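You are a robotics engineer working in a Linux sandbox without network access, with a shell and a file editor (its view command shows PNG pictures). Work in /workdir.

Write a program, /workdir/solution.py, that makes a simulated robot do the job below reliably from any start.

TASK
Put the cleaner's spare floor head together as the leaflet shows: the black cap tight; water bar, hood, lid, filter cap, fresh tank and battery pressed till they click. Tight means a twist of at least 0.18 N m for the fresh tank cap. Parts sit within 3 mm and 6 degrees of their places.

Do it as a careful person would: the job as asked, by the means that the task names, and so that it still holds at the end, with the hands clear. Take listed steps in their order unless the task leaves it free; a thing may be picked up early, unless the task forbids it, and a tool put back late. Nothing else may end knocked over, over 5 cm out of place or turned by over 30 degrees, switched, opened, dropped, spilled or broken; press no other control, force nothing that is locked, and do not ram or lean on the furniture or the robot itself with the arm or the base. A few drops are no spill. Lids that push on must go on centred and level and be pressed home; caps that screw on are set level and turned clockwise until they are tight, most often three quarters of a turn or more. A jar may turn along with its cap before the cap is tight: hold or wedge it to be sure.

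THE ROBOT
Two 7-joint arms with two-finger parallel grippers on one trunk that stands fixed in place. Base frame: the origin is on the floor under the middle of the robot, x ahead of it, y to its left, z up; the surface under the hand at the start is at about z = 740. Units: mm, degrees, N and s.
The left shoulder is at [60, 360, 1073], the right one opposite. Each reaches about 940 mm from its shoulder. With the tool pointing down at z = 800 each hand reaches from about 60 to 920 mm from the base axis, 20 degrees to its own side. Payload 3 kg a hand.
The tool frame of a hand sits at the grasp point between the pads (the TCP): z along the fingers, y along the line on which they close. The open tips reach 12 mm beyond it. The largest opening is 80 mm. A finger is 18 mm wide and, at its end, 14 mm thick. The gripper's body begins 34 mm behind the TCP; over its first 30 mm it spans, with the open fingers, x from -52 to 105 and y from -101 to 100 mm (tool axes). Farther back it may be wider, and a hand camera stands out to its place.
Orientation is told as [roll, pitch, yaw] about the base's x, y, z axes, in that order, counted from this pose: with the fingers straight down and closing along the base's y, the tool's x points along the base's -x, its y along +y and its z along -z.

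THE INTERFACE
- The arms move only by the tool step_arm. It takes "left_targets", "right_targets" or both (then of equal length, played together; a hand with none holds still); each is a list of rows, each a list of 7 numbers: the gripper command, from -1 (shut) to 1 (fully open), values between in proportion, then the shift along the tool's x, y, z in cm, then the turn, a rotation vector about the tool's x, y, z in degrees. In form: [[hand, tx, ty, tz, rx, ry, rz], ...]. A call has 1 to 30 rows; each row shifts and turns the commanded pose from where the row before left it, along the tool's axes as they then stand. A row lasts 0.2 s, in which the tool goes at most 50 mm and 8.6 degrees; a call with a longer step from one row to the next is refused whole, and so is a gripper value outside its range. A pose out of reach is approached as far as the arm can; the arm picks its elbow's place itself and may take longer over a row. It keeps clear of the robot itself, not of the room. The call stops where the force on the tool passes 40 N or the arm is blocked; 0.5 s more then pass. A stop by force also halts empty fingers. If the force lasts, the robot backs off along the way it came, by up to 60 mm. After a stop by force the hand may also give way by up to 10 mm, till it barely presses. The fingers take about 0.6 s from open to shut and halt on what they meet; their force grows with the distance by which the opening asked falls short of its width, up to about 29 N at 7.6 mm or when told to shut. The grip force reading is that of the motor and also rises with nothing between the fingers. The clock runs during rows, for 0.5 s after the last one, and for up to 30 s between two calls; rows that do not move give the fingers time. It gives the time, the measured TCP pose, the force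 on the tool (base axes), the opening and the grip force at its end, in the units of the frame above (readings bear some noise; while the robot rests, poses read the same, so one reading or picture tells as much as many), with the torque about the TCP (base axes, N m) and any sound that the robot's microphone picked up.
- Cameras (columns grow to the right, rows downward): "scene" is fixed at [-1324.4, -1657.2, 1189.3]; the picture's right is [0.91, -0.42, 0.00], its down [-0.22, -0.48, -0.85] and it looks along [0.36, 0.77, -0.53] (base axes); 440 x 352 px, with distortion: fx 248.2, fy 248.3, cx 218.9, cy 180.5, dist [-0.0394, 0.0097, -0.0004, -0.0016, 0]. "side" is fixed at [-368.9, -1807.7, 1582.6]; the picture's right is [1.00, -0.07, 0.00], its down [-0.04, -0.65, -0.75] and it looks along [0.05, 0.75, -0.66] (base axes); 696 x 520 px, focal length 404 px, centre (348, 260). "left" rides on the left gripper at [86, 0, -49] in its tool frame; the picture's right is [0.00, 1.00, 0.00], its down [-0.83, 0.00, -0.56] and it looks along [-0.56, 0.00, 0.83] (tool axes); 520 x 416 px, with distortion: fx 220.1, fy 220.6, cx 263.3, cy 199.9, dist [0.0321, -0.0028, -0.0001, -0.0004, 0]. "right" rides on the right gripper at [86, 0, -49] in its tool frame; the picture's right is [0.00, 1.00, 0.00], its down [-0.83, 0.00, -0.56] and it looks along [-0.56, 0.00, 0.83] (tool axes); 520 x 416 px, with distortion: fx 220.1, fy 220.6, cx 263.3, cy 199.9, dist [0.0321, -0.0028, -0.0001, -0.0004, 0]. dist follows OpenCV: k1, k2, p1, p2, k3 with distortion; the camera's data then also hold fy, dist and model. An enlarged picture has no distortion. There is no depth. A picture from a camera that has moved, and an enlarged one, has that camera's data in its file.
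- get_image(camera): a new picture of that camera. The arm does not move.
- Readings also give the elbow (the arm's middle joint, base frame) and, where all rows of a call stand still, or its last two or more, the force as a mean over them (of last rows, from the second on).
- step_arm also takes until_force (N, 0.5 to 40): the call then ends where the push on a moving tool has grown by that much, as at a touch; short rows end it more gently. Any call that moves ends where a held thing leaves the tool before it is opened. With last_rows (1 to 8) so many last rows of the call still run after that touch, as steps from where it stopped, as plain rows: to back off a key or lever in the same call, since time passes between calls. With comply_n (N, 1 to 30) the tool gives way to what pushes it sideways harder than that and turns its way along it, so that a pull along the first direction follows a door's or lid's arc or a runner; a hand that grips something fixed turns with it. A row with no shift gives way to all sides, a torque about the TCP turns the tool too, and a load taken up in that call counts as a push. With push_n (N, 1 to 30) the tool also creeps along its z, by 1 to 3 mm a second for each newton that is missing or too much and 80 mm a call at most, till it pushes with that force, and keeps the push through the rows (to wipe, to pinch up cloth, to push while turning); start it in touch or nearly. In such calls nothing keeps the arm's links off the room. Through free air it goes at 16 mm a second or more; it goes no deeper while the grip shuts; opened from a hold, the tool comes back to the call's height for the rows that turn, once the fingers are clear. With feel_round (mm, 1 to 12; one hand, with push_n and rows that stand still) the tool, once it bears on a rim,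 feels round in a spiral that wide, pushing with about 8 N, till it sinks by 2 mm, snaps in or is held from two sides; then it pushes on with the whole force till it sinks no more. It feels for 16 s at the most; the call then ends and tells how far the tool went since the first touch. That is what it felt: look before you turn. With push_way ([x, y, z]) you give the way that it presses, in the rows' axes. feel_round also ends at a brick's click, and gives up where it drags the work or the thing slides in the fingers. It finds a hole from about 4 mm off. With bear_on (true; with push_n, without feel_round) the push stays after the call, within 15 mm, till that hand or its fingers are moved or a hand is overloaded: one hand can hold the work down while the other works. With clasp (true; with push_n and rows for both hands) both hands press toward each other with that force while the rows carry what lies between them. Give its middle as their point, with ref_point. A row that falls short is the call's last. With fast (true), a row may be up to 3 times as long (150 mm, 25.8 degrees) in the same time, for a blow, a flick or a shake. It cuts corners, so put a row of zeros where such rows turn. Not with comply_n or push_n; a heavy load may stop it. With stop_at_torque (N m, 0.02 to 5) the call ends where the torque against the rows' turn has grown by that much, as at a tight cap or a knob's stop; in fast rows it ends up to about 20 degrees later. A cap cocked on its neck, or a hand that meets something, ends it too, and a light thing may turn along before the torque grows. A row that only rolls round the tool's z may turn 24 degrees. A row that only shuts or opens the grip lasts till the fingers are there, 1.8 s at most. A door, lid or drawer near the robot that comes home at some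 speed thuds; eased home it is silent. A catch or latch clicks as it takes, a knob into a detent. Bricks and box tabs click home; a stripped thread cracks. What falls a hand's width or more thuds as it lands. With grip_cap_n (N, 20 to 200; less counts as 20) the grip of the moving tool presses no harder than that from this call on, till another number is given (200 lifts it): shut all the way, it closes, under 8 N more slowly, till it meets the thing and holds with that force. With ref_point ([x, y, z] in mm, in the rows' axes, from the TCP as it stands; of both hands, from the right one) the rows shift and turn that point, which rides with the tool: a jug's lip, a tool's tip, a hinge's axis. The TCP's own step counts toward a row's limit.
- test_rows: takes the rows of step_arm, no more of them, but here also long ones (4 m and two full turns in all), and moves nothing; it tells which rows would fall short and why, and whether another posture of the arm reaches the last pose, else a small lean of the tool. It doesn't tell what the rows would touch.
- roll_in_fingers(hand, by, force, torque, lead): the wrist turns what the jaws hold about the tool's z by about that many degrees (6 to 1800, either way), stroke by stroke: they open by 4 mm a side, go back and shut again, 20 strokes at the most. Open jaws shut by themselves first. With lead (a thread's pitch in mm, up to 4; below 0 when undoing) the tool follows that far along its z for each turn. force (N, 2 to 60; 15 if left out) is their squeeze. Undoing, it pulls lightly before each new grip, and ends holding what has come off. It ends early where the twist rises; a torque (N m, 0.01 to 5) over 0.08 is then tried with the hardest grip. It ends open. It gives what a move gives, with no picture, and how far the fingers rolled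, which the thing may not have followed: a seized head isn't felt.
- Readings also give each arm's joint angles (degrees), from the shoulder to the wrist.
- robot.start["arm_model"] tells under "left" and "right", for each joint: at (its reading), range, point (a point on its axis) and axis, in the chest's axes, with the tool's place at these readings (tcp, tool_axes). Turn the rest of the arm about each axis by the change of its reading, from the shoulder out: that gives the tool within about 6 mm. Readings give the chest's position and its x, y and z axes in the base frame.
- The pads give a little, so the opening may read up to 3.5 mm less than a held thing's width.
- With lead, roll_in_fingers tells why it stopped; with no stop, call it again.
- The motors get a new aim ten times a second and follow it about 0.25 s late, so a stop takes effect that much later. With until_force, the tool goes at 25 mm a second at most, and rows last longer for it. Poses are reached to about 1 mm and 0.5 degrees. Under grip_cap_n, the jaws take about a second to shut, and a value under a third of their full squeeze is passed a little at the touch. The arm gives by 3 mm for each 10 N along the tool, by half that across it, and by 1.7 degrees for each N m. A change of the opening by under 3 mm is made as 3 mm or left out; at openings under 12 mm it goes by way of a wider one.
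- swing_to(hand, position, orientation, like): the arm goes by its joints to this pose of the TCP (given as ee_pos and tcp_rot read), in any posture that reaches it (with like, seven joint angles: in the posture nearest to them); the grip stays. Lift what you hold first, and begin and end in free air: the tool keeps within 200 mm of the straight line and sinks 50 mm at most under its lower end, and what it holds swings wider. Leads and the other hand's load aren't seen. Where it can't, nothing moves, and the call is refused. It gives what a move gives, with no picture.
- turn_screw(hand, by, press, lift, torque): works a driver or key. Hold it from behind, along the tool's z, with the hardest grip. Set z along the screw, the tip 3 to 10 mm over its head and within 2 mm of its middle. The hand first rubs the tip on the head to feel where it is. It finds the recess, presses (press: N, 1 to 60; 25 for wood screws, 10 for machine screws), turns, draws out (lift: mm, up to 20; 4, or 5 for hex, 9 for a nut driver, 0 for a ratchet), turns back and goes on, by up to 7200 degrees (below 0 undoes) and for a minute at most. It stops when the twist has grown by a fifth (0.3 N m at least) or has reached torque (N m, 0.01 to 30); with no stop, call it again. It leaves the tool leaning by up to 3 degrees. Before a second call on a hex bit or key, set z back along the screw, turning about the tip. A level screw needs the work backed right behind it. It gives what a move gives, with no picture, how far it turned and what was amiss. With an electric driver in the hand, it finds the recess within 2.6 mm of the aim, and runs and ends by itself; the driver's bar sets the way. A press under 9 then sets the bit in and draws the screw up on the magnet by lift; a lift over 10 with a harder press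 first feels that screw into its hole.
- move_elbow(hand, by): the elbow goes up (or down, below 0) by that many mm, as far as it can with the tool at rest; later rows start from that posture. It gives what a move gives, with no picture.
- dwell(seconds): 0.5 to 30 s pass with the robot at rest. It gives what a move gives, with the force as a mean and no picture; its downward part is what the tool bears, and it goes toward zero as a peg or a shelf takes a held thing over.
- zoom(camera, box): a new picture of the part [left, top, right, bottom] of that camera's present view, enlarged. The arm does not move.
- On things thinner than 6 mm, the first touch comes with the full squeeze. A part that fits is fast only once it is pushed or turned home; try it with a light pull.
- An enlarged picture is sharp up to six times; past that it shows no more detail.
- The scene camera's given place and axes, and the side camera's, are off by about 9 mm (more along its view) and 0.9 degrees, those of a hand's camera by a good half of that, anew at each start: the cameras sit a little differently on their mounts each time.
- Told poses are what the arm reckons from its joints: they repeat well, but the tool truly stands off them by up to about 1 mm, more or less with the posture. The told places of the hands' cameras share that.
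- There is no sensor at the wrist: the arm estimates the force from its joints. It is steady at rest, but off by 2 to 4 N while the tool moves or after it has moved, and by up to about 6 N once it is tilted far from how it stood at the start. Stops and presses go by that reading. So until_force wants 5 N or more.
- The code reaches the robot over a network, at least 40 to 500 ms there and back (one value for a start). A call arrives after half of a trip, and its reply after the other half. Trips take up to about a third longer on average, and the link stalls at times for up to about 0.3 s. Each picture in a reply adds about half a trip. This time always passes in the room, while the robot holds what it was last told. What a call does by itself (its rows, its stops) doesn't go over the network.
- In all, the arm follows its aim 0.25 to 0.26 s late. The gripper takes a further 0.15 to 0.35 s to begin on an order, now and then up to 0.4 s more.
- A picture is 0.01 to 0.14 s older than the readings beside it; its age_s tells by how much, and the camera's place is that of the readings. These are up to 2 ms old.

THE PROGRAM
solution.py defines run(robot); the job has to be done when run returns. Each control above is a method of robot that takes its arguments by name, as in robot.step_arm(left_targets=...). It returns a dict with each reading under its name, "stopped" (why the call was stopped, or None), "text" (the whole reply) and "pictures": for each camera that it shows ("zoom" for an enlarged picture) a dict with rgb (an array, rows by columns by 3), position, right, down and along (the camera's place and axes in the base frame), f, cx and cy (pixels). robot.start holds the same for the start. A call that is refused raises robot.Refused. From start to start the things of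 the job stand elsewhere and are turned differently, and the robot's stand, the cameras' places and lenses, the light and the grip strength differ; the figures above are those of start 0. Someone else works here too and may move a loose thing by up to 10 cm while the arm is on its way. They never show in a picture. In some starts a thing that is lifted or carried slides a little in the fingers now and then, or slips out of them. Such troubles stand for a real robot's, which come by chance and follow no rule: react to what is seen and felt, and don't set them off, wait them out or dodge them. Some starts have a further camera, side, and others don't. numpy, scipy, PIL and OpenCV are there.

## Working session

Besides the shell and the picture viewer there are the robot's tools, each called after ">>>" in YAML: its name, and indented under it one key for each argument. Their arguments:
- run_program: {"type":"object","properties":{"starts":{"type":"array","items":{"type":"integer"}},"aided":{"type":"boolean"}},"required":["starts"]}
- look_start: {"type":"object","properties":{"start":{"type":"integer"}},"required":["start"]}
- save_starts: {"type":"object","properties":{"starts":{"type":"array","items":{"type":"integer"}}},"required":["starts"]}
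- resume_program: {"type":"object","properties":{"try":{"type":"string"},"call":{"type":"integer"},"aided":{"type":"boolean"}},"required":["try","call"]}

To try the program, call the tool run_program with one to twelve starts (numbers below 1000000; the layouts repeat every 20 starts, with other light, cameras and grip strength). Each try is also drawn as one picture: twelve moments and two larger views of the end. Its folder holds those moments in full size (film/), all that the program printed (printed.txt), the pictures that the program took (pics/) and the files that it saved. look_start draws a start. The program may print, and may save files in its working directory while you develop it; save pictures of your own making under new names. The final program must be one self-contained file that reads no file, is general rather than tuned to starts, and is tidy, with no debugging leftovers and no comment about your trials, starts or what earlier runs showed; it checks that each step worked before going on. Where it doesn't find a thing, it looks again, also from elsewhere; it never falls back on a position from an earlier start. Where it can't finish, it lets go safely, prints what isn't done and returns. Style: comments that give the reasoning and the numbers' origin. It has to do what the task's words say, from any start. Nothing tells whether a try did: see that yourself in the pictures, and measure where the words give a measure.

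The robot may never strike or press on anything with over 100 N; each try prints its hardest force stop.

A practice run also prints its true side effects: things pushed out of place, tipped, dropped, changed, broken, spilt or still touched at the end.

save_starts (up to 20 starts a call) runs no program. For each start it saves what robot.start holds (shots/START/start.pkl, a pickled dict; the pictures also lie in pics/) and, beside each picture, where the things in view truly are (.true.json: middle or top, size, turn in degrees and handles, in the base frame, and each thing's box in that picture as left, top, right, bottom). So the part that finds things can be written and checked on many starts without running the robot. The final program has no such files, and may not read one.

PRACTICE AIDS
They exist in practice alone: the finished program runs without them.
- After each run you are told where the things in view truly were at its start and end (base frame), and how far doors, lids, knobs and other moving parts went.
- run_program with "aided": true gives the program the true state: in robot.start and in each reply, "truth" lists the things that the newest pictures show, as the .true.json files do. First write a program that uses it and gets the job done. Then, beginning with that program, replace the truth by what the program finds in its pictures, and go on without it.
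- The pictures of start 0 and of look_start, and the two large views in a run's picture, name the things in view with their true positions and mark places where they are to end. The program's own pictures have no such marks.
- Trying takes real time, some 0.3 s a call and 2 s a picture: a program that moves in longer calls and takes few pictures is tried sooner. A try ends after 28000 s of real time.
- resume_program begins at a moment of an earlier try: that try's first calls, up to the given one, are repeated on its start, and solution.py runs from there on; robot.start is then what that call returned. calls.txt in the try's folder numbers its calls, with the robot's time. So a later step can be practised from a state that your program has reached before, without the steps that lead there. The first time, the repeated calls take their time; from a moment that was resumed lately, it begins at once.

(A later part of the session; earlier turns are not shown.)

```bash
cd /workdir; cat src/6_job.py
```

```text
# ----------------------------------------------------------------------------------------------- the job

SURVEY = dict(left=[(480, 100), (690, 100), (690, 450), (480, 450)], right=[(480, -250), (690, -250)])
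WORK_TOP = (230, -560), (1020, 700)     # all that the arms reach, and room for the leaflet behind it
TALLEST = 92                            # the top of the tallest loose part, over the table
STROKE = 60                             # degrees that the cap is turned in one grip
OFF_PLACE, OFF_TURN = 3, 5              # beyond these a part is not in its place; the task allows 3 and 6


class Job:
    def __init__(self, robot):
        self.rig = Rig(robot)
        self.arms = [Arm(self.rig, name) for name in ('left', 'right')]
        counts = [key for key, _, _ in STEPS]
        self.parts = [Part(key) for key in KINDS for _ in range(counts.count(key) or 1)]
        self.chassis = self.parts[0]
        self.failed = []            # tool poses at which the present step went wrong
        self.clicks_due = 0         # the count of clicks once the present step is done
        self.ground = None          # outline of where things stood, and so of where there is table

    # ---- what is where

    def cloud(self, but=(), near=None):
        """Points on all known things, or on those within a hand's reach of a place."""
        points = np.concatenate([np.zeros((0, 3))] + [part.points(1 if part.key == 'leaflet' else 3)
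                                                      for part in self.parts if part.pose is not None and part not in but])
        return points if near is None else points[norm(points[:, :2] - near[:2], axis=1) < 280]

    def loose(self, key=None):
        return [part for part in self.parts if part.kind.grips and part.seat is None and key in (None, part.key)]

    def fitted(self):
        return [part for part in self.parts if part is self.chassis or part.seat is not None]

    def move_chassis(self, place):
        self.chassis.pose = place
        for part in self.fitted()[1:]:
            part.pose = place @ part.seat

    # ---- getting about

    def travel(self, arm, goal):
        """Up, over and down, no higher than is needed to pass 20 mm above all that lies by the way."""
        start, way = arm.aim, goal[:2, 3] - arm.aim[:2, 3]
        body = corners(hand_boxes(80)).reshape(-1, 3)
        if arm.load:
            body = np.r_[body, apply(arm.load.pose, arm.load.part.model.skin[::50])]
        height = -np.inf
        if norm(way) > 15 or angle(start, goal) > 10:
            points = self.cloud([arm.load.part] if arm.load else [])
            offsets = points[:, :2] - start[:2, 3]
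            aside = norm(offsets - np.clip(offsets @ way / (way @ way + 1e-6), 0, 1)[:, None] * way, axis=1)
            order = np.argsort(aside)
            # On a longer way any loose part may have been put there since it was seen.
            tops = np.maximum.accumulate(np.r_[TABLE + (TALLEST - 10 if norm(way) > 60 else 20), points[order, 2]])
            rolls = range(0, 360, 45) if angle(start, goal) > 30 else [0]
            body = np.concatenate([body @ (end[:3, :3] @ turn('z', roll)).T for end in (start, goal) for roll in rolls])
            height = (tops[np.searchsorted(aside[order], norm(body[:, :2], axis=1) + 15)] + 20 - body[:, 2]).max()
        over = [lifted(end, height - end[2, 3]) for end in (start, goal) if end[2, 3] < height - 1]
        stopped = arm.go(*over, goal, goal)
        if abs(arm.read('joint angles')[2]) > 65:       # a way close by the shoulder leaves the elbow swung out
            self.rig.call('move_elbow', hand=arm.name, by=300)
        if stopped or distance(arm.pose, goal) > 5 or angle(arm.pose, goal) > 4:
            self.failed.append(goal)
            raise Trouble(stopped or 'the arm does not get there')

    def park(self, arm):
        goal = pose((400, 500 * np.sign(arm.shoulder[1]), 1080), DOWN)      # out to its side, over everything
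        if distance(arm.pose, goal) > 20:
            self.travel(arm, goal)

    def make_way_for(self, arm):
        for other in self.arms:
            if other is not arm:
                self.park(other)

    def within_reach(self, arm, tool):
        """A pose for looking, drawn in and up as far as the arm's reach and the things about it demand."""
        back = 15 * unit((arm.shoulder - tool[:3, 3]) * [1, 1, 0])
        points = self.cloud([arm.load.part] if arm.load else [], tool[:3, 3])
        for _ in range(25):
            if clearance(tool, 80, points) < 10:
                tool = shifted(tool, back + 15 * UP)
            elif arm.solve(shifted(tool, -back)) is None:
                tool = shifted(tool, back)
            else:
                break
        return tool

    # ---- finding things

    def look_down(self, arm, xy, height):
        """A picture from over a point. Leaning the hand by 24 degrees leaves the camera 10 off the vertical."""
        rotation = turn('y', 24) @ DOWN
        arm.opening = arm.opening if arm.load else 80
        self.travel(arm, self.within_reach(arm, pose([*xy, height] - rotation @ MOUNT[:3, 3], rotation)))
        if arm.mount is MOUNT and not arm.calibrate():
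            arm.go(arm.aim @ pose(rotation=turn('z', 30)))      # in other light, against another background
            arm.calibrate()
        view = arm.look()
        if arm.load:
            view.blank(apply(arm.pose @ arm.load.pose, arm.load.part.model.skin[::10]))
        return view

    def survey(self, offset=(0, 0)):
        """Pictures of the whole work top, from where the hand still passes over the leaflet."""
        views = []
        for arm in self.arms:
            self.make_way_for(arm)
            views += [self.look_down(arm, np.add(xy, offset), 1110) for xy in SURVEY[arm.name]]
        return views

    @staticmethod
    def match(model, place, views, spread, reach, fine, hiding=None):
        """Fit a model. Gives its pose, the share of edges met, and a score that counts its colours too."""
        move, met = fit([(model, place)], views, spread, reach, fine, hiding)
        return move @ place, met, met * (colour_match(model, move @ place, views) + .2)

    def best_find(self, part, model, sweep, fallen=False):
        """The likeliest pose of a thing in a sweep, where no other is known to stand, and its score."""
        free = np.ones((2, *sweep.shape), np.uint8)         # on the table, and on the chassis
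        built = self.fitted()
        for other in self.parts:
            if other.pose is not None and other is not part and not (part is self.chassis and other in built):
                for layer in free[:1 if other in built else 2]:
                    cv2.fillConvexPoly(layer, cv2.convexHull(sweep.cells(other.points(7))[:, ::-1].copy()), 0)
        for place in part.ruled_out:
            free[:, norm(sweep.xy - place[:2], axis=2) < 12] = 0
        floor = TABLE + {'chassis': 8, 'leaflet': 0}.get(part.key, TRAY - 1)
        # The leaflet faces the robot; half a turn of a twofold part shows all that there is to see.
        upright = (-140, -40) if part.key == 'leaflet' else (0, {0: 0, 1: 360, 2: 180}[part.kind.fold])
        rests = [LEVEL, *part.kind.lies, *(part.kind.falls if fallen else ())]
        ways = [(rest, level) for rest in rests for level in ((0, 1) if fallen else (0,))]
        scans = [sweep.scan(model, rest, TABLE + 22 if level else floor, upright if rest is LEVEL else (0, 360))
                 for rest, level in ways]
        scores = np.array([score * (free[1] > free[0] if level else free[0]) for (score, _), (_, level) in zip(scans, ways)])
        finds, top = [(0, None)], scores.max()
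        for _ in range(6 if fallen else 3):
            way, i, j = np.unravel_index(scores.argmax(), scores.shape)
            score, place = scores[way, i, j], scans[way][1](i, j)
            if score <= max(.6 * top, 0):
                break
            scores[way, max(i - 4, 0):i + 5, max(j - 4, 0):j + 5] = 0
            tilt, yaw = 6 if fallen else 1.5, min(10, 300 / norm(model.size))
            # Only its stripe tells the hood's front from its back.
            for guess in [place, place @ pose(rotation=turn('z', 180))][:2 if part.key == 'hood' else 1]:
                found, _, quality = self.match(model, guess, sweep.views, (3, 3, 2, tilt, tilt, yaw), 8, .6)
                # Things mostly stand as they are fitted, and some look much the same upside down.
                finds.append((quality * score ** .5 * (1 if ways[way][0] is LEVEL else .87), found))
        return max(finds, key=lambda find: find[0])

    def find_all(self, parts, fallen=False, offset=(0, 0)):
        sweep = Sweep(self.survey(offset), *WORK_TOP)
        for part in parts:
            part.pose = None
        for part in parts:
            score, part.pose = self.best_find(part, part.model, sweep, fallen)
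            part.score = part.score or score
        say('found', *[f'{p.key}:{p.score:.2f}' for p in parts])  #DEV
        for view in sweep.views: debug('survey', view, [(p.model, p.pose) for p in parts if p.pose is not None])  #DEV

    def sweep_round(self, arm, place):
        """Three nearer pictures about a place. A thing may have been moved by 100 mm, or have rolled."""
        self.make_way_for(arm)
        views = [self.look_down(arm, place[:2] + offset, 1030) for offset in ((-10, -70), (90, 0), (-10, 70))]
        return Sweep(views, place[:2] - 240, place[:2] + 240)

    def find_again(self, arm, part, fallen=False):
        """Look for a part about where it last was; failing that, everywhere and lying any way."""
        sweep = self.sweep_round(arm, part.middle)
        score, part.pose = self.best_find(part, part.model, sweep, fallen)
        enough = max(.6 * part.score, .11)      # chance likenesses score up to about 0.1
        if score < enough and not fallen:
            score, part.pose = self.best_find(part, part.model, sweep, True)
        say(' again', part.key, round(score, 2), part.pose is not None and show(part.pose))  #DEV
        for view in sweep.views[:2] * (part.pose is not None): debug('again', view, [(part.model, part.pose)])  #DEV
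        if score < enough:
            self.find_all([part], True, (-40, 50))
        part.just_found = True

    def find_chassis_again(self, arm):
        built = [solid.at(part.seat[:3, 3], part.seat[:3, :3]) for part in self.fitted()[1:] for solid in part.model.solids]
        sweep = self.sweep_round(arm, self.chassis.middle)
        score, place = self.best_find(self.chassis, Model(self.chassis.model.solids + built, 1.5), sweep)
        say(' chassis again', round(score, 2), show(inv(self.chassis.pose) @ place))  #DEV
        if score < .1:
            raise Trouble('the chassis is not to be seen')
        self.move_chassis(place)

    def look_over(self, arm, part, near, unlike=None):
        """A close picture of a part, with the hand 75 mm over it and turned as near as may be to a pose.
        A long part goes across the picture, so that both its ends show."""
        spot = np.r_[part.middle[:2], max(part.points(10)[:, 2].max() + 75, TABLE + TALLEST + 20)]
        yaws = np.arange(0, 360, 30) + np.degrees(np.arctan2(-near[0, 1], near[1, 1]))
        if part.model.size[0] > 99:
            yaws = np.degrees(np.arctan2(part.pose[1, 0], part.pose[0, 0])) + np.array([90, -90, 60, -60, 120, -120])
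        tools = [pose(spot, turn('z', yaw) @ DOWN) for yaw in yaws]
        tools = [tool for tool in tools if unlike is None or angle(tool, unlike) > 75]
        points = self.cloud((), spot)
        options = [(angle(tool, near) / 100 + 3 * abs(tool[:3, 0] @ part.pose[:3, 0]) * (part.model.size[0] > 99), tool)
                   for tool in tools if clearance(tool, 80, points) > 5]
        tool = self.easiest(arm, options, 0)[1]
        arm.opening = 80
        self.travel(arm, self.within_reach(arm, min(tools, key=lambda t: angle(t, near))) if tool is None else tool)
        return arm.look(np.r_[part.points(20), part.middle + (CORNERS - .5) * [110, 110, 0]])

    def sight(self, arm, part, near):
        """Make sure of a part just before it is taken, for it may have been moved."""
        model, believed, just_found, part.just_found = part.model, part.pose, part.just_found, False
        views, hiding = [self.look_over(arm, part, near)], self.cloud([part], part.middle)
        place, met, score = self.match(model, believed, views, (3, 3, 1, 1, 1, 3), 8, .3, hiding)
        if part.key == 'hood':
            other, _, better = self.match(model, place @ pose(rotation=turn('z', 180)), views, (2, 2, 1, 1, 1, 1), 6, .3, hiding)
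            if better > 1.1 * score and met > .36:
                part.pose = other
                raise Trouble('it lies the other way round')
        # Pushed along its length a part still meets most edges, but its colour is missing at one end.
        long = model.size.argmax()
        along, end = model.skin[:, long], min(20, model.size[long] / 5)
        ends = [colour_match(model, place, views, region) for region in (along < along.min() + end, along > along.max() - end)]
        whole = model.size[long] < 70 or min(ends) > .4 * colour_match(model, place, views)
        say(' seen', show(inv(believed) @ place), round(met, 2), round(score, 2), np.round(ends, 2))  #DEV
        debug('pick ' + part.key, views[0], [(model, place)])  #DEV
        if met > .36 and score > .17 and whole and distance(place, believed) < 5:
            part.pose = place
        elif not just_found or met < .28:
            if just_found:
                part.ruled_out.append(part.middle)
            self.find_again(arm, part)
            raise Trouble('it is not where it was')
        return views

    def sight_chassis(self, view, about, but=None):
        """Correct the chassis' pose by all of the assembly that shows. Gives the share met and the shift."""
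        hiding, things = self.cloud((), about), [(part.model, part.pose) for part in self.fitted()]
        move, met = fit(things, [view], (2, 2, .7, .2, .2, 1), 6, .2, hiding, pose(about))
        self.move_chassis(move @ self.chassis.pose)
        debug('assembly', view, [(p.model, p.pose) for p in self.fitted()], hiding)  #DEV
        return met, norm(apply(move, about) - about)

    # ---- planning

    def easiest(self, arm, options, headroom):
        """Of (cost, tool pose) options, the cheapest once the arm's strain is added: a long reach, and a
        wrist near the end of its roll. It has to reach so much higher too."""
        best = np.inf, None
        for cost, tool in sorted(options, key=lambda option: option[0]):
            if cost >= best[0]:
                break
            joints = arm.solve(tool)
            if joints is not None and arm.solve(lifted(tool, headroom), joints) is not None:
                cost += (max(0, norm(tool[:2, 3] - arm.shoulder[:2]) - 550) / 150) ** 2
                cost += ((joints[6] - arm.limits[6].mean()) / 160) ** 4
                cost += 15 * sum(norm(tool[:2, 3] - bad[:2, 3]) < 30 and angle(tool, bad) < 12 for bad in self.failed)
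< truncated lines 255-426 >
...goal = load.tool_at(tool, lifted(place, drop))
            if norm((goal - tool)[:2, 3]) < 4 and angle(goal, tool) < 4:
                break
            arm.go(lifted(goal, entry + 18), step=10)
        points = self.cloud([part], about)
        extra = next((dz for dz in (0, 2, 4) if clearance(lifted(goal, dz), load.width + 6, points) > .3), None)
        if extra is None:
            raise Trouble('it has slid so far that the hand has no room')
        arm.go(lifted(goal, entry + 6), lifted(goal, max(entry + 3, extra)), step=10)
        return lifted(goal, extra)

    def push(self, arm, part, height):
        """Press straight down, harder step by step, until the part clicks or, if it has no catch, until the
        tool is down at a height. Under load the arm also strains sideways, so each step eases that off."""
        def home():
            return self.rig.clicks >= self.clicks_due if part.kind.latches else arm.pose[2, 3] < height + 1
        down = (-arm.pose[2, :3]).tolist()
        for force in (13, 20, 26, 30, 30) if part.kind.latches else (12, 16):       # catches take up to about 25 N
            if not home():
                ease = .8 * GIVE_ACROSS * arm.read('force') * [1, 1, 0] @ arm.aim[:3, :3]
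                arm.send([[*ease, 0, 0, 0]] + [STILL] * 5, push_n=force, push_way=down)
        if part.kind.latches and not home():        # the reading may run a few N high
            arm.go(*[lifted(arm.aim, -5 * GIVE_ALONG)] * 4)
        pressed = home() and arm.pose[2, 3] < height + OFF_PLACE + 1
        arm.go(lifted(arm.pose, -.5))
        return pressed

    def press(self, arm, part, seat):
        """Press a part that lies in its seat home with the fingertips."""
        point, opening = part.kind.press
        spot = apply(self.chassis.pose @ seat, point) + 12 * UP        # the tips reach 12 mm beyond the TCP
        tools = [(0, pose(spot, turn('z', yaw) @ DOWN)) for yaw in range(0, 360, 10)]
        options = self.with_room(tools, opening, self.cloud([part], spot))
        for arm in sorted(self.arms, key=lambda other: other is not arm):
            tool = self.easiest(arm, [(cost + angle(tool, arm.aim) / 90, tool) for cost, tool in options], 40)[1]
            if tool is not None:
                self.make_way_for(arm)
                arm.opening = opening
                self.travel(arm, lifted(tool, part.kind.mouth + 12))
                arm.grip(opening)
                arm.lower(lifted(tool, -3 if part.kind.latches else -1))
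                home = self.push(arm, part, spot[2])
                say(' pressed', round(arm.pose[2, 3] - spot[2], 1), home)  #DEV
                arm.rise(35)
                return home
        return False

    def insert(self, plan, seat, holder):
        """Put the load in its seat and let go. Tells whether it has clicked home."""
        arm, kind = plan.arm, plan.part.kind
        drop = (plan.place @ inv(plan.grip.tool))[2, 3] - (self.chassis.pose @ seat)[2, 3]
        hover = max(kind.mouth - drop, 0) + 18
        # Where the fingers can follow it in, a part is pressed as it is held, which keeps it level.
        pressed = kind.latches and drop < 1
        self.travel(arm, lifted(plan.place, hover))
        for attempt in range(3):
            goal = self.line_up(arm, seat, holder, drop)
            short = arm.lower(goal)
            say(' short', round(short, 1), 'off', np.round((arm.pose - goal)[:2, 3], 1), 'drop', round(drop, 1))  #DEV
            # A catch begins to hold back up to 8 mm before home, and the foam rubs in its ring.
            allowed = max(9 - drop, 2.5) if kind.latches else 6 if plan.part.key == 'foam' else 2.5
            if attempt and short > allowed and arm.pose[2, 2] < -.97:
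                arm.send([STILL] * 3, push_n=9, feel_round=3)
                arm.go(arm.pose)
                short = arm.pose[2, 3] - goal[2, 3]
                say(' felt', round(short, 1), 'off', np.round((arm.pose - goal)[:2, 3], 1))  #DEV
            clicked = pressed and short < allowed and self.push(arm, plan.part, goal[2, 3])
            say(' pushed', round(arm.pose[2, 3] - goal[2, 3], 1), clicked) if pressed else 0  #DEV
            if clicked or arm.pose[2, 3] - goal[2, 3] < (2.5 if pressed else allowed):
                self.let_go(arm)
                return clicked
            arm.go(lifted(arm.pose, hover - short), step=5)
        self.failed.append(plan.place)
        raise Trouble('it does not go in')

    # ---- proving

    def inspect(self, arm, part, seat, both_ways=False):
        """Tell whether a part sits in its place, and leave its pose as measured. It is fitted once as held
        by its seat and once as free; a second view, from another side, settles any doubt."""
        views, first = [], None
        for _ in range(2):
            part.pose = self.chassis.pose @ seat
            about = part.pose[:3, 3]
            views.append(self.look_over(arm, part, arm.aim, first))
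            first = arm.aim
            self.sight_chassis(views[-1], about)
            due, hiding = self.chassis.pose @ seat, self.cloud([part], about)
            place, met, score = self.match(part.model, due, views, (.7, .7, 3, 2, 2, 2), 8, .2, hiding)
            free = self.match(part.model, lifted(due, 4), views, (5, 5, 6, 7, 7, 4), 18, .4, hiding)[0]
            free, better, _ = self.match(part.model, free, views, (1.5, 1.5, 1.5, 2, 2, 2), 6, .2, hiding)
            say(' check', show(inv(due) @ place), round(met, 2), round(score, 2), 'free', show(inv(due) @ free), round(better, 2))  #DEV
            if better > met + .05:
                place, met = free, better
            debug('check ' + part.key, views[-1], [(part.model, place)])  #DEV
            part.pose, part.just_found = place, met > .36
            sits = met > .36 and distance(place, due) < OFF_PLACE and norm(part.turn_between(place, due)) < OFF_TURN
            if sits and not both_ways:
                break
        return sits

    def see_home(self, arm, part, seat):
        """Make sure of a part that was let go in its seat; press it if it has to click, or sits high."""
        kind, part.pose = part.kind, self.chassis.pose @ seat
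        if (kind.latches or part.key == 'foam') and self.press(arm, part, seat) and kind.latches:
            return
        for chances in (1, 0):
            if self.inspect(arm, part, seat, both_ways=part.key == 'cap') and not kind.latches:
                return
            due = self.chassis.pose @ seat
            centred = part.just_found and norm((part.pose - due)[:2, 3]) < 4 and norm(part.turn_between(part.pose, due)) < 12
            if not (chances and centred and kind.press):
                break
            if self.press(arm, part, seat) and kind.latches:
                return
        if not part.just_found:
            self.find_again(arm, part, fallen=True)
        raise Trouble('it does not sit in its place')

    def first_stroke(self, arm, cap):
        """The tool's pose at the start of a stroke, about the cap's measured axis. Half a mm sideways tips
        the tank out of its catch, but only across its width: so the jaws close along its length, and a
        stroke ends before they come to lie across it."""
        spot = apply(cap.pose, cap.kind.grips[0].tool[:3, 3])
        points, options = self.cloud([cap], spot), []
        for yaw in range(0, 360, 15):
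            tools = [pose(spot, self.chassis.pose[:3, :3] @ turn('z', yaw - by) @ DOWN) for by in range(0, STROKE + 1, 15)]
            room = min(clearance(lifted(tool, -3 * PITCH), 52, points) for tool in tools)
            if room > 2 and arm.solve(tools[-1]) is not None:
                options.append((12 / room + 10 * abs(np.sin(np.radians(yaw))), tools[0]))
        return self.easiest(arm, options, 45)[1]

    def screw_on(self, arm, cap):
        """Turn the cap clockwise, stroke by stroke, until it bears well over the 0.18 N m asked."""
        for arm in sorted(self.arms, key=lambda other: other is not arm):
            start = self.first_stroke(arm, cap)
            if start is not None:
                break
        else:
            raise Unfinished('there is no room to turn the black cap')
        self.make_way_for(arm)
        arm.opening, turned, borne, rows = 52, 0, [], round(STROKE / 7.5)
        self.travel(arm, lifted(start, 30))
        arm.lower(start)

        def centred():
            """The shut jaws draw the hand onto the cap's axis, and so tell where that is along their line."""
            closing = arm.pose[:3, 1] * [1, 1, 0]
            return shifted(start, .5 * closing * (closing @ (arm.pose - start)[:3, 3]))
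        while turned < 1500 and len(borne) < 40:        # up to a turn to find the thread, and two in it
            arm.settle(lifted(start, -PITCH * max(turned - 180, 0) / 360))
            idle = arm.read('torque')[2]
            arm.grip(0)
            if abs(arm.read('grip_width') - 41) > 4:
                break
            start = centred()
            # The hand follows the thread, and a mm more (3 N) to keep the cap in it.
            stopped = arm.send([[0, 0, (PITCH * STROKE / 360 + 1) / rows, 0, 0, 7.5]] * rows, stop_at_torque=.3)
            start = centred()
            # The reading errs by up to 0.15 N m after a move, so 0.45 is aimed at, in two readings running.
            twists = [arm.read('torque')[2] - idle]
            while (stopped or twists[0] > .25) and len(twists) < 9 and np.mean(twists[-2:]) < .45:
                arm.send([[0, 0, 0, 0, 0, 3.5], STILL, STILL])
                twists.append(arm.read('torque')[2] - idle)
            turned += angle(arm.pose, start)
            held = arm.read('torque')[2]
            arm.grip(52)
            borne.append((held - arm.read('torque')[2] + np.mean(twists[-2:])) / 2)
            say(' turned', round(turned), np.round(twists, 2), round(borne[-1], 2), 'clicks', self.rig.clicks)  #DEV
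            if borne[-1] > .38 or len(borne) > 2 and min(borne[-3:]) > .26:
                arm.rise(45)
                return
        arm.grip(52)
        arm.rise(45)
        raise Trouble('the cap does not come tight')

    # ---- the steps

    def attempt(self, key, seat, holder):
        """One go at a step, from wherever things now are. Gives the part if it ends fitted."""
        for part in self.loose(key):
            if part.pose is None:
                self.find_all([part], True, (30, -50))
        parts = [part for part in self.loose(key) if part.pose is not None]
        # A part that has already been brought to the chassis comes first.
        there = [part for part in parts if norm(part.middle - apply(self.chassis.pose, seat[:3, 3])) < 80]
        plans = [plan for plan in (self.plan_fitting(part, seat) for part in there or parts) if plan]
        if not plans:
            plan = next((plan for part in there or parts for plan in self.plans_to_help(part, seat) if plan), None)
            if not plan:
                self.find_all(self.loose(), True, (-40, 50))
                raise Trouble('no grip is found for it')
            self.pick(plan)
            self.set_down(plan.arm, plan.place)
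            return None
        plan = min(plans, key=lambda plan: plan.cost)
        arm, part = plan.arm, plan.part
        self.pick(plan)
        try:
            clicked = self.insert(plan, seat, holder)
        except Dropped:
            if norm((arm.pose @ arm.load.pose - self.chassis.pose @ seat)[:2, 3]) > 10:
                raise
            self.let_go(arm)        # it fell straight into its seat, or onto it
            clicked = False
        if not clicked:
            self.see_home(arm, part, seat)
        if key == 'cap':
            self.screw_on(arm, part)
            seat[2, 3] -= 2 * PITCH
        return part

    def recover(self):
        """Empty the hands after some trouble: set a held part back, and look for a lost one."""
        for arm in self.arms:
            if arm.load:
                try:
                    arm.rise(5)
                    self.set_down(arm, arm.load.tool_at(arm.aim, arm.load.origin))
                except Dropped:
                    part = arm.load.part
                    self.let_go(arm)
                    self.find_again(arm, part, fallen=True)

    def do_step(self, key, place, inside):
        holder = next((part for part in self.parts if part.key == inside), None)
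        self.clicks_due, self.failed, reason = self.rig.clicks + KINDS[key].latches, [], 'it needs too many grips'
        for _ in range(10):
            seat = pose(place)
            try:
                self.recover()
                part = self.attempt(key, seat, holder)
            except Trouble as trouble:
                part, reason = None, str(trouble)
                say('TROUBLE', key, reason[:100])  #DEV
            if part:
                part.seat, part.pose = seat, self.chassis.pose @ seat
                if self.rig.clicks < self.clicks_due and holder and holder.kind.latches:    # it was heard to let go
                    self.press(self.arms[0], holder, holder.seat)
                return
        raise Unfinished(reason)

    def begin(self):
        self.find_all(self.parts)
        if self.chassis.pose is None:
            self.find_all(self.parts, offset=(-40, 50))
        if self.chassis.pose is None:
            raise Unfinished('the chassis is not found')
        self.ground = np.array([part.middle for part in self.loose() + [self.chassis] if part.pose is not None])

    def withdraw(self):
        """Set down whatever is held, and take both hands well clear."""
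        for arm in self.arms:
            if arm.load:
                try:
                    self.set_down(arm, arm.load.tool_at(arm.aim, arm.load.origin))
                except Trouble:
                    load, arm.load = arm.load, None
                    arm.lower(lifted(arm.pose, TABLE + 20 - arm.pose[2, 3]))
                    arm.load = load
                    self.let_go(arm)
        for arm in sorted(self.arms, key=lambda arm: -arm.pose[2, 3]):
            try:
                self.park(arm)
            except Trouble:
                arm.rise(100)


def run(robot):
    robot = attach(robot)  #DEV
    job, done = Job(robot), 0
    done = restore(job)  #DEV
    try:
        if not done:  #DEV
          job.begin()  #DEV
        job.begin()  #FINAL
        for step in STEPS:  #FINAL
        for step in STEPS[max(done, 0):]:  #DEV
            done = max(done, 0); keep(job, done)  #DEV
            job.do_step(*step)
            done += 1
        say('ALL DONE', job.rig.now['time_s'], 'clicks', job.rig.clicks)  #DEV
    except (Unfinished, Trouble, robot.Refused) as reason:
        say('GAVE UP', reason)  #DEV
        print(f'Stopped: {reason}. Not fitted: ' + ', '.join(KINDS[key].name for key, _, _ in STEPS[done:]) + '.')
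    finally: robot.save()  #DEV
    job.withdraw()
```

```bash
cd /workdir; cat src/5_parts.py; cat src/1_geometry.py; cat build.py; cat dev/ed.py
```

```text
# ------------------------------------------------------------------------------------- parts and leaflet

@dataclass
class Grip:
    tool: np.ndarray        # the tool's pose in the part's frame
    width: float
    gap: float              # room between each pad and the part on the way down
    cost: float


PADS = 6                    # the pads touch this far beyond the TCP: their ends hold, and the body stays high


SLIGHT, LEANING, ANY_WAY = (0, -15, 15), (0, -15, 15, -30, 30), range(-180, 180, 15)


def grips(contact, across, width, leans=SLIGHT, gap=7, cost=0):
    """Grips that close along an axis of the part on a point, leaning about that line by each angle."""
    closing = dict(x=turn('z', 90), y=LEVEL, z=turn('x', 90))[across]
    return [Grip(pose(contact, closing @ turn('z', yaw) @ DOWN @ turn('y', lean)) @ pose((0, 0, -PADS)), width, gap, cost)
            for lean in leans for yaw in (0, 180)]


ON_SIDE, ON_FLANK, ON_OTHER_FLANK, UPSIDE_DOWN = turn('x', 90), turn('y', 90), turn('y', -90), turn('x', 180)


@dataclass
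class Kind:
    name: str
    fold: int = 1           # ways round in which it fits alike; 0 for any
    grips: tuple = ()
    mouth: float = 0        # how far above its place it first meets its seat
    drops: tuple = (0,)     # heights above its place at which to let go, where the fingers cannot follow it in
    press: tuple = ()       # where fingertips can press it down, and their opening
    latches: bool = False   # it clicks home
    spare: tuple = ()       # grips for shifting it or standing it up
    lies: tuple = ()        # other ways in which it may be found lying
    falls: tuple = ()       # and after a fall


# In the order of search: large things first, since what is found is ruled out for the rest.
KINDS = dict(
    chassis=Kind('chassis'),
    leaflet=Kind('leaflet'),
    hood=Kind('hood', 1, grips((0, 0, 30.5), 'y', 20, LEANING), 14, press=((0, 0, 38), 0), latches=True,
              falls=[UPSIDE_DOWN]),
    bar=Kind('water bar', 2, grips((0, 0, 21.5), 'y', 14.2), 11, press=((0, 0, 24), 0), latches=True, falls=[ON_SIDE]),
    roller=Kind('roller', 2, grips((0, 0, 2), 'y', 46, gap=6), 32, (13, 15, 17), press=((0, 0, 23), 0)),
    basket=Kind('basket', 2, grips((0, 0, 54), 'y', 9.8), 76, press=((0, 0, 66), 0),
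                spare=grips((0, 0, 54), 'y', 9.8, ANY_WAY) + grips((0, 0, 54), 'x', 9.8, ANY_WAY), falls=[ON_FLANK]),
    float=Kind('float', 0, grips((0, 0, 14), 'y', 32), 72, (36, 45),
               spare=grips((0, 0, 14), 'y', 32, ANY_WAY), falls=[ON_SIDE]),
    foam=Kind('foam filter', 0, grips((0, 0, 18), 'y', 34.6), 12.3, (2, 4), press=((0, 0, 22), 0),
              spare=grips((0, 0, 15), 'y', 34.6, ANY_WAY), falls=[ON_SIDE]),
    comb=Kind('comb', 2, grips((0, 0, 24), 'y', 8, gap=6), 10, (5, 7), press=((0, 0, 28), 0), falls=[ON_SIDE]),
    sieve=Kind('sieve', 0, grips((0, 0, 18), 'y', 32.8), 15, (4.5,), press=((0, 0, 23), 14),
               spare=grips((0, 0, 19), 'y', 32.8, ANY_WAY) + grips((0, 0, 12), 'y', 32.8, ANY_WAY, cost=1),
               falls=[turn('x', 79), UPSIDE_DOWN]),
    filter_cap=Kind('filter cap', 0, grips((0, 0, 15), 'y', 49.4), 22, press=((0, 0, 27), 0), latches=True,
                    spare=grips((0, 0, 17), 'y', 49.4, ANY_WAY) + grips((0, 0, 10), 'y', 49.4, ANY_WAY),
                    falls=[ON_SIDE, UPSIDE_DOWN]),
    # From its flank the tank can be stood up only by its neck: its length is more than the jaws span.
    fresh=Kind('fresh tank', 1, grips((0, 0, 58), 'x', 51.4, LEANING), 18, press=((0, 10, 70), 0), latches=True,
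               spare=grips((0, -23, 82), 'y', 33.6, ANY_WAY) + grips((0, 0, 45), 'x', 51.4, ANY_WAY)
               + grips((0, 8, 35), 'z', 70, ANY_WAY, gap=5),
               lies=[ON_FLANK, ON_OTHER_FLANK], falls=[ON_SIDE, turn('x', -90)]),
    battery=Kind('battery', 2, grips((0, 0, 45), 'y', 60.2), 14, (17.5, 21), press=((0, 0, 48), 0), latches=True,
                 spare=grips((0, 0, 30), 'y', 60.2, ANY_WAY) + grips((0, 0, 30), 'x', 44.2, ANY_WAY),
                 falls=[ON_FLANK, ON_SIDE, UPSIDE_DOWN]),
    lid=Kind('lid', 2, grips((0, 0, 22), 'y', 41.8) + grips((0, 0, 22), 'x', 41.8), 6, press=((0, 0, 27), 22),
             latches=True, falls=[UPSIDE_DOWN]),
    dirty=Kind('dirty tank', 2, grips((0, 0, 64), 'x', 56, LEANING), 18,
               spare=grips((0, 0, 50), 'x', 56, ANY_WAY), falls=[ON_FLANK, ON_SIDE]),
    cap=Kind('black cap', 0, grips((0, 0, 15), 'y', 42), 14,
             spare=grips((0, 0, 17), 'y', 42, ANY_WAY) + grips((0, 0, 9), 'y', 42, ANY_WAY), falls=[ON_SIDE, UPSIDE_DOWN]),
    wheel=Kind('wheel', 2, grips((0, 0, 14.5), 'x', 16, [0], gap=9), 14, (4, 7, 10, 13, 16), press=((0, 0, 22), 0),
               spare=grips((0, 0, 0), 'y', 44, ANY_WAY), falls=[turn('y', -68)]))

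# The leaflet's steps: the part, its place in the chassis' frame, and the part that it sits in. The models'
# own frames give what the leaflet asks besides: teeth up, the hood's stripe and the tank's neck to the front.
STEPS = [('wheel', (92, 116, 22.5), None), ('wheel', (-92, 116, 22.5), None),
         ('roller', (68, -102, 25), None), ('roller', (-68, -102, 25), None),
         ('comb', (68, -67, 22), None), ('comb', (-68, -67, 22), None),
         ('bar', (0, -38, 24), None), ('hood', (0, -94.3, 40), None),
         ('dirty', (92, 32, 22), None), ('basket', (92, 32, 26), 'dirty'), ('float', (92, 32, 29.8), 'basket'),
         ('lid', (92, 32, 94), 'dirty'), ('foam', (92, 32, 109), 'lid'), ('filter_cap', (92, 32, 109.5), 'lid'),
         ('fresh', (-92, 32, 22), None), ('sieve', (-92, 9, 94.6), 'fresh'), ('cap', (-92, 9, 103.5), 'fresh'),
         ('battery', (0, 14, 22), None)]
PITCH = 3.0                 # of the cap's thread; the place above is where the cap rests before it is turned


class Part:
    def __init__(self, key):
        self.key, self.kind, self.model = key, KINDS[key], MODELS[key]
        self.pose = None            # None while its place is not known
        self.seat = None            # its pose in the chassis' frame, once it is fitted
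        self.score = 0              # how well it matched when it was first found
        self.just_found = False     # by a search since the hand last went for it
        self.ruled_out = []         # places where it was taken to be, and was not

    def points(self, every=1):
        return apply(self.pose, self.model.skin[::every])

    @property
    def middle(self):
        return apply(self.pose, self.model.middle)

    def twins(self, place):
        """The poses that come to the same as this one."""
        if self.key in ('wheel', 'roller'):
            level = unit(np.cross(UP, place[:3, 0]))
            place = pose(place[:3, 3], np.c_[place[:3, 0], level, np.cross(place[:3, 0], level)])
        return [place @ pose(rotation=turn('xz', [roll, yaw])) for roll in (LEANING if self.key == 'wheel' else [0])
                for yaw in np.linspace(0, 360, self.kind.fold or 24, endpoint=False)]

    def turn_between(self, a, b):
        """The least turn, as a vector, from pose a to pose b or a twin of it."""
        if self.key in ('wheel', 'roller'):
            return swing(a[:3, 0], b[:3, 0] * np.sign(a[:3, 0] @ b[:3, 0]))
        if self.kind.fold == 0:
            return swing(a[:3, 2], b[:3, 2])
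        return min((rotvec(twin[:3, :3] @ a[:3, :3].T) for twin in self.twins(b)), key=norm)

    def tools_for(self, grip):
        """The tool poses for a grip, with the jaws level: they set a slightly rolled part straight."""
        tools = []
        for tool in (twin @ grip.tool for twin in self.twins(self.pose)):
            if abs(tool[2, 1]) < .4:
                level = spin(swing(tool[:3, 1], unit(tool[:3, 1] * [1, 1, 0])))
                tools.append(pose(apply(tool, (0, 0, PADS)), level @ tool[:3, :3]) @ pose((0, 0, -PADS)))
        return tools

    def standing(self, xy, rotation):
        """Its pose when it rests on the table in this orientation."""
        skin = self.model.skin @ rotation.T
        return pose(np.r_[xy - (rotation @ self.model.middle)[:2], TABLE - skin[:, 2].min()], rotation)


@dataclass
class Plan:
    cost: float
    part: Part
    arm: Arm
    grip: Grip
    pick: np.ndarray        # the tool's poses
    place: np.ndarray


@dataclass
class Load:
    part: Part
    pose: np.ndarray        # in the tool's frame
    width: float
    origin: np.ndarray      # where it was taken from

    def tool_at(self, tool, place):
        """The tool's pose, nearest to the given one, that brings the part to a place."""
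        now = tool @ self.pose
        return pose(place[:3, 3], spin(self.part.turn_between(now, place)) @ now[:3, :3]) @ inv(self.pose)


"""Assemble the cleaner's spare floor head.

Every thing of the job has a small solid model. The hand cameras find the things by matching the models'
edges and colours, and the same models tell where the hand has room. Each part is sighted from close by,
gripped, measured in the fingers together with its seat, lowered until it touches, and then proved: by
its click, by the twist that it bears, or by another look. What goes wrong is looked at and tried again.

Units are mm, degrees and N. A pose is a 4 x 4 matrix, in the base frame unless said otherwise.
"""
import re
from dataclasses import dataclass
from functools import cached_property

import cv2
import numpy as np
from numpy.linalg import inv, norm
from scipy.spatial import cKDTree
from scipy.spatial.transform import Rotation

# ---------------------------------------------------------------------------------------------- geometry

TABLE = 740.0                       # height of the work top, from the task
TRAY = 4.0                          # a tray's floor lies this much higher
UP = np.array([0, 0, 1.0])
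LEVEL = np.eye(3)
DOWN = np.diag([-1.0, 1, -1])       # the tool's axes with the fingers straight down
CORNERS = np.array([[i, j, k] for i in (0, 1) for j in (0, 1) for k in (0, 1)])


def turn(axes, degrees):
    return Rotation.from_euler(axes, degrees, degrees=True).as_matrix()


def spin(vector):
    """Rotation matrix of a rotation vector in degrees."""
    return cv2.Rodrigues(np.radians(np.asarray(vector, float)))[0]


def rotvec(rotation):
    return Rotation.from_matrix(rotation).as_rotvec(degrees=True)


def unit(v):
    return v / np.maximum(norm(v, axis=-1, keepdims=True), 1e-9)


def swing(a, b):
    """The shortest rotation, as a vector, that takes the direction a to b."""
    across = np.cross(a, b)
    return unit(across) * np.degrees(np.arctan2(norm(across), np.dot(a, b)))


def pose(position=(0, 0, 0), rotation=LEVEL):
    matrix = np.eye(4)
    matrix[:3, :3], matrix[:3, 3] = rotation, position
    return matrix


def nudge(step):
    """The pose of a shift (step[:3]) and a rotation vector (step[3:6])."""
    return pose(step[:3], spin(step[3:6]))


def shifted(place, by):
    return pose(place[:3, 3] + by, place[:3, :3])


def lifted(place, height):
    return shifted(place, UP * height)


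def apply(place, points):
    return np.asarray(points, float) @ place[:3, :3].T + place[:3, 3]


def distance(a, b):
    return norm(a[:3, 3] - b[:3, 3])


def angle(a, b):
    return norm(rotvec(a[:3, :3].T @ b[:3, :3]))


"""python3 build.py dev [RUN/state_N.pkl] | final"""
import sys,glob,re
L=''.join(open(f).read() for f in sorted(glob.glob('/workdir/src/[0-9]_*.py'))).split('\n')
dev='\n'.join(l for l in L if not l.endswith('#FINAL'))
head="import sys; sys.path.insert(0,'/workdir/dev')\nimport hooks\nfrom hooks import attach,say,show,debug,keep,restore\n"
tail="\nhooks.G.update(globals())\n"
open('/workdir/dev/sol.py','w').write(head+dev+tail)
if sys.argv[1]=='final': open('/workdir/solution.py','w').write('\n'.join(re.sub(r'\s*#FINAL$','',l) for l in L if not l.endswith('#DEV')))
elif sys.argv[1]=='dev': open('/workdir/solution.py','w').write(head+dev+tail+(f"hooks.resume({sys.argv[2]!r})\n" if len(sys.argv)>2 and sys.argv[2]!='-' else '')+(open(sys.argv[3]).read() if len(sys.argv)>3 else ''))
def sub(f,a,b,n=1):
    f='/workdir/src/'+dict(G='1_geometry',S='2_shapes',V='3_vision',A='4_arm',P='5_parts',J='6_job')[f]+'.py'
    s=open(f).read(); assert s.count(a)>=1,(f,a); assert n==0 or s.count(a)==1,('many',a); open(f,'w').write(s.replace(a,b))
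def between(f,a,b,new):
    f='/workdir/src/'+dict(G='1_geometry',S='2_shapes',V='3_vision',A='4_arm',P='5_parts',J='6_job')[f]+'.py'
    s=open(f).read(); assert s.count(a)==1,(s.count(a),a); i=s.index(a); j=s.index(b,i+1) if b else len(s); open(f,'w').write(s[:i]+new+s[j:])
```

```bash
cd /workdir; sed -n 252,430p src/6_job.py
```

```text
                cost += (max(0, norm(tool[:2, 3] - arm.shoulder[:2]) - 550) / 150) ** 2
                cost += ((joints[6] - arm.limits[6].mean()) / 160) ** 4
                cost += 15 * sum(norm(tool[:2, 3] - bad[:2, 3]) < 30 and angle(tool, bad) < 12 for bad in self.failed)
                best = min(best, (cost, tool), key=lambda option: option[0])
        return best

    @staticmethod
    def with_room(options, opening, points):
        """The options at which the hand fits and leans by 63 degrees at most. Tightness and lean cost more."""
        rated = [(cost, tool, clearance(tool, opening, points)) for cost, tool in options if tool[2, 2] < -.45]
        return [(cost + 12 / room + 20 * (1 + tool[2, 2]), tool) for cost, tool, room in rated if room > .5]

    def plan(self, part, goals, choice, ignoring=()):
        """The best way to take a part to one of some (cost, pose) goals in one grip, or None."""
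        here, there = (self.cloud([part, *ignoring], place[:3, 3]) for place in (part.pose, goals[0][1]))
        plans = []
        for grip in choice[::1 if part.kind.fold == 1 else 2]:      # a twin stands for the hand turned round
            places = [(cost, goal @ grip.tool) for cost, goal in goals if (goal @ grip.tool)[2, 2] < -.45]
            picks = places and self.with_room([(0, tool) for tool in part.tools_for(grip)], grip.width + 3, here)
            if picks and gap_to_points(grip.tool, grip.width + 7, part.model.skin[::3]) > .5:
                places = self.with_room(places, grip.width + 6, there)
                for arm in self.arms:
                    (a, pick), (b, place) = self.easiest(arm, picks, 90), self.easiest(arm, places, part.kind.mouth + 40)
                    if np.isfinite(a + b):
                        plans.append(Plan(a + b + grip.cost, part, arm, grip, pick, place))
        return min(plans, key=lambda plan: plan.cost, default=None)

    def plan_fitting(self, part, seat, ignoring=()):
        drops, twins = part.kind.drops, part.twins(self.chassis.pose @ seat)
        goals = [(.3 * (drop - drops[0]), lifted(twin, drop)) for drop in drops for twin in twins]
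        return self.plan(part, goals, part.kind.grips, ignoring)

    def free_spots(self, part, sweep, count=5):
        """Some places, well apart, where the table or a tray is bare and flat enough to set a part on."""
        radius = norm(part.model.size[:2]) / 2
        inside = np.zeros(sweep.shape, np.uint8)
        cv2.fillConvexPoly(inside, cv2.convexHull(sweep.cells(self.ground)[:, ::-1].copy()), 1)
        room = cKDTree(self.cloud([part])[::5, :2]).query(sweep.xy)[0] - radius
        span = int(2 * min(radius, 60) / sweep.CELL) + 3
        rough = cv2.dilate(cv2.blur(abs(sweep.edges(1, None)).astype(np.float32), (3, 3)), np.ones((span, span)))
        cost = 10 * rough + 20 / np.clip(room, 1, 80) + norm(sweep.xy - self.chassis.middle[:2], axis=2) / 400
        cost[(inside == 0) | (room < 10)] = np.inf
        for _ in range(count):
            if np.isfinite(cost.min()):
                spot = sweep.xy[np.unravel_index(cost.argmin(), cost.shape)]
                cost[norm(sweep.xy - spot, axis=2) < 90] = np.inf
                yield spot

    def plan_aside(self, part, spot, rest=LEVEL, onward=None, ignoring=()):
        """A plan to set a part on a spot, resting so, and turned so that onward() finds a plan from there."""
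        def plan_for(goals):
            return self.plan(part, goals, part.kind.grips, ignoring) or self.plan(part, goals, part.kind.spare, ignoring)
        places = [lifted(part.standing(spot, turn('z', yaw) @ rest), TRAY + 1) for yaw in range(0, 360, 30)]
        plan, now, goals = plan_for([(0, place) for place in places]), part.pose, []
        if not (plan and onward):
            return plan
        for part.pose in places:
            goals += [(later.cost, part.pose) for later in [onward()] if later]
        part.pose = now
        return plan_for(goals) if goals else None

    def plans_to_help(self, part, seat):
        """For a part that no one grip brings to its seat: stand it on a free spot, where either hand can
        grip it anew; else lay it there so that it can be stood up; else move a neighbour out of the way."""
        sweep = Sweep(self.survey(), *WORK_TOP)
        spots, lying = list(self.free_spots(part, sweep)), part.pose[:3, :3]
        for spot in spots:
            yield self.plan_aside(part, spot, LEVEL, lambda: self.plan_fitting(part, seat))
        for rest in (*part.kind.lies, *part.kind.falls):
            for spot in spots[:3] if lying[2, 2] < .7 and rest[2, 2] > lying[2, 2] - .3 else ():
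                yield self.plan_aside(part, spot, rest, lambda: self.plan_aside(part, spot))
        others = [other for other in self.loose() if other is not part and other.pose is not None]
        for other in sorted(others, key=lambda other: norm(other.middle - part.middle))[:4]:
            if self.plan_fitting(part, seat, [other]) or any(self.plan_aside(part, s, ignoring=[other]) for s in spots[:2]):
                for spot in self.free_spots(other, sweep):
                    if norm(spot - part.middle[:2]) > 150:
                        yield self.plan_aside(other, spot)

    # ---- taking and setting down

    def pick(self, plan):
        arm, part, grip = plan.arm, plan.part, plan.grip
        say(part.key, arm.name, 'cost', round(plan.cost, 1), 'pick', show(plan.pick @ pose(rotation=DOWN)), 'place', show(plan.place @ pose(rotation=DOWN)), 'room', round(clearance(plan.pick, grip.width + 3, self.cloud([part])), 1), round(clearance(plan.place, grip.width + 6, self.cloud([part])), 1))  #DEV
        self.make_way_for(arm)
        views = self.sight(arm, part, plan.pick)
        goal = min(part.tools_for(grip), key=lambda tool: angle(tool, plan.pick), default=plan.pick)
        for other in self.loose():      # close neighbours are measured in the same picture
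            if other is not part and other.pose is not None and clearance(goal, grip.width + 14, other.points(3)) < 4:
                place, met, _ = self.match(other.model, other.pose, views, (2, 2, 1, 1, 1, 2), 6, .3, self.cloud([other]))
                say(' neighbour', other.key, show(inv(other.pose) @ place), round(met, 2))  #DEV
                other.pose = place if met > .4 else other.pose
        # Where there is little room the fingers go down the middle of it.
        points = self.cloud([part], part.middle)
        gap = max(np.arange(grip.gap, 1.2, -.5), key=lambda gap: min(gap, clearance(goal, grip.width + 2 * gap, points)))
        arm.opening = opening = min(80, grip.width + 2 * gap)
        say(' gap', gap, round(clearance(goal, opening, points), 1)) if gap < grip.gap else 0  #DEV
        if clearance(goal, opening, points) < .3:
            raise Trouble('there is no room for the hand')
        self.travel(arm, lifted(goal, 55))
        if arm.lower(goal) > 4:
            arm.rise(40)
            self.failed.append(goal)
            self.find_again(arm, part)
            if len(self.failed) > 1:
                self.find_all([other for other in self.loose() if other is not part])
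            raise Trouble('the hand met something on its way down')
        # The foam is only nipped, so that it stays nearly round. The pads give, so a width reads 1 mm short.
        arm.grip(grip.width - 4 if part.key == 'foam' else 0)
        if arm.read('finger_force') < 1 or abs(arm.read('grip_width') + 1 - grip.width) > (12 if part.key == 'foam' else 4):
            arm.grip(opening)
            arm.rise(60)
            self.failed.append(goal)
            self.find_again(arm, part)
            raise Trouble('the jaws did not close on it')
        # The jaws centre and straighten the part; along the pads it stays where it was.
        offset = (inv(arm.pose) @ goal)[:3, 3] * [1, 0, 1]
        arm.load = Load(part, pose(offset) @ inv(grip.tool), grip.width, goal @ inv(grip.tool))
        arm.rise(30)

    def let_go(self, arm):
        load, arm.load = arm.load, None
        load.part.pose = arm.pose @ load.pose
        arm.grip(load.width + 7)
        arm.rise(45)

    def set_down(self, arm, goal):
        """Set the load down at a tool pose; the table may be a tray's thickness lower."""
        self.travel(arm, lifted(goal, 30))
        arm.lower(lifted(goal, -TRAY - 2))
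        self.let_go(arm)

    def weigh_grip(self, arm, view, about):
        """Measure how the part lies in the fingers. It can slide and swing only along the pads."""
        load, tool = arm.load, arm.pose
        part, hiding = load.part, self.cloud([load.part], about)
        model = MODELS.get('nipped_' + part.key, part.model)

        def measure(guess, spread, reach):
            move, met = fit([(model, guess)], [view], spread, reach, .2, hiding, tool)
            return move @ guess, met
        close = (2, .4, 1.5, 1, 3, 1), 7
        place, met = measure(tool @ load.pose, *close)
        slid, better = measure(measure(tool @ load.pose, (6, .4, 6, 1, 9, 1), 20)[0], *close)
        say(' held', show(inv(tool) @ place @ inv(load.pose)), round(met, 2), 'wide', show(inv(tool) @ slid @ inv(load.pose))[[0, 2, 4]], round(better, 2))  #DEV
        if better > met + .08:
            place, met = slid, better
        debug('hover ' + part.key, view, [(model, place)])  #DEV
        if met < .3:
            raise Trouble('it does not show in the fingers as it should')
        part.pose, load.pose = place, inv(tool) @ place

    def line_up(self, arm, seat, holder, drop):
        """Bring the load over its seat. Both are measured in one picture, so the errors of arm and camera
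        cancel. Gives the tool's pose for letting go, and leaves the part 3 mm over the seat's mouth."""
        load, searched = arm.load, False
        part, entry = load.part, max(load.part.kind.mouth - drop, 0)
        goal = load.tool_at(arm.aim, lifted(self.chassis.pose @ seat, drop))
        for _ in range(5):
            tool, about = arm.pose, (self.chassis.pose @ seat)[:3, 3]
            part.pose = tool @ load.pose
            view = arm.look(np.r_[part.points(20), about + (CORNERS - .5) * [110, 110, 0]])
            self.weigh_grip(arm, view, about)
            met, shift = self.sight_chassis(view, about)
            place = self.chassis.pose @ seat
            say(' seat', np.round(place[:3, 3] - about, 1), round(met, 2))  #DEV
            if (met < .33 or shift > 4.5) and not searched:
                searched = True
                self.find_chassis_again(arm)
                self.travel(arm, lifted(load.tool_at(goal, lifted(self.chassis.pose @ seat, drop)), entry + 18))
                continue
            if holder:          # it has about a mm of play in its own seat
                move, met = fit([(holder.model, holder.pose)], [view], (.6, .6, .3, .3, .3, .5), 3, .2, self.cloud((), about))
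                say(' holder', np.round((move @ place - place)[:3, 3], 1), round(met, 2))  #DEV
                place = move @ place if met > .4 else place
            goal = load.tool_at(tool, lifted(place, drop))
            if norm((goal - tool)[:2, 3]) < 4 and angle(goal, tool) < 4:
                break
            arm.go(lifted(goal, entry + 18), step=10)
        points = self.cloud([part], about)
```

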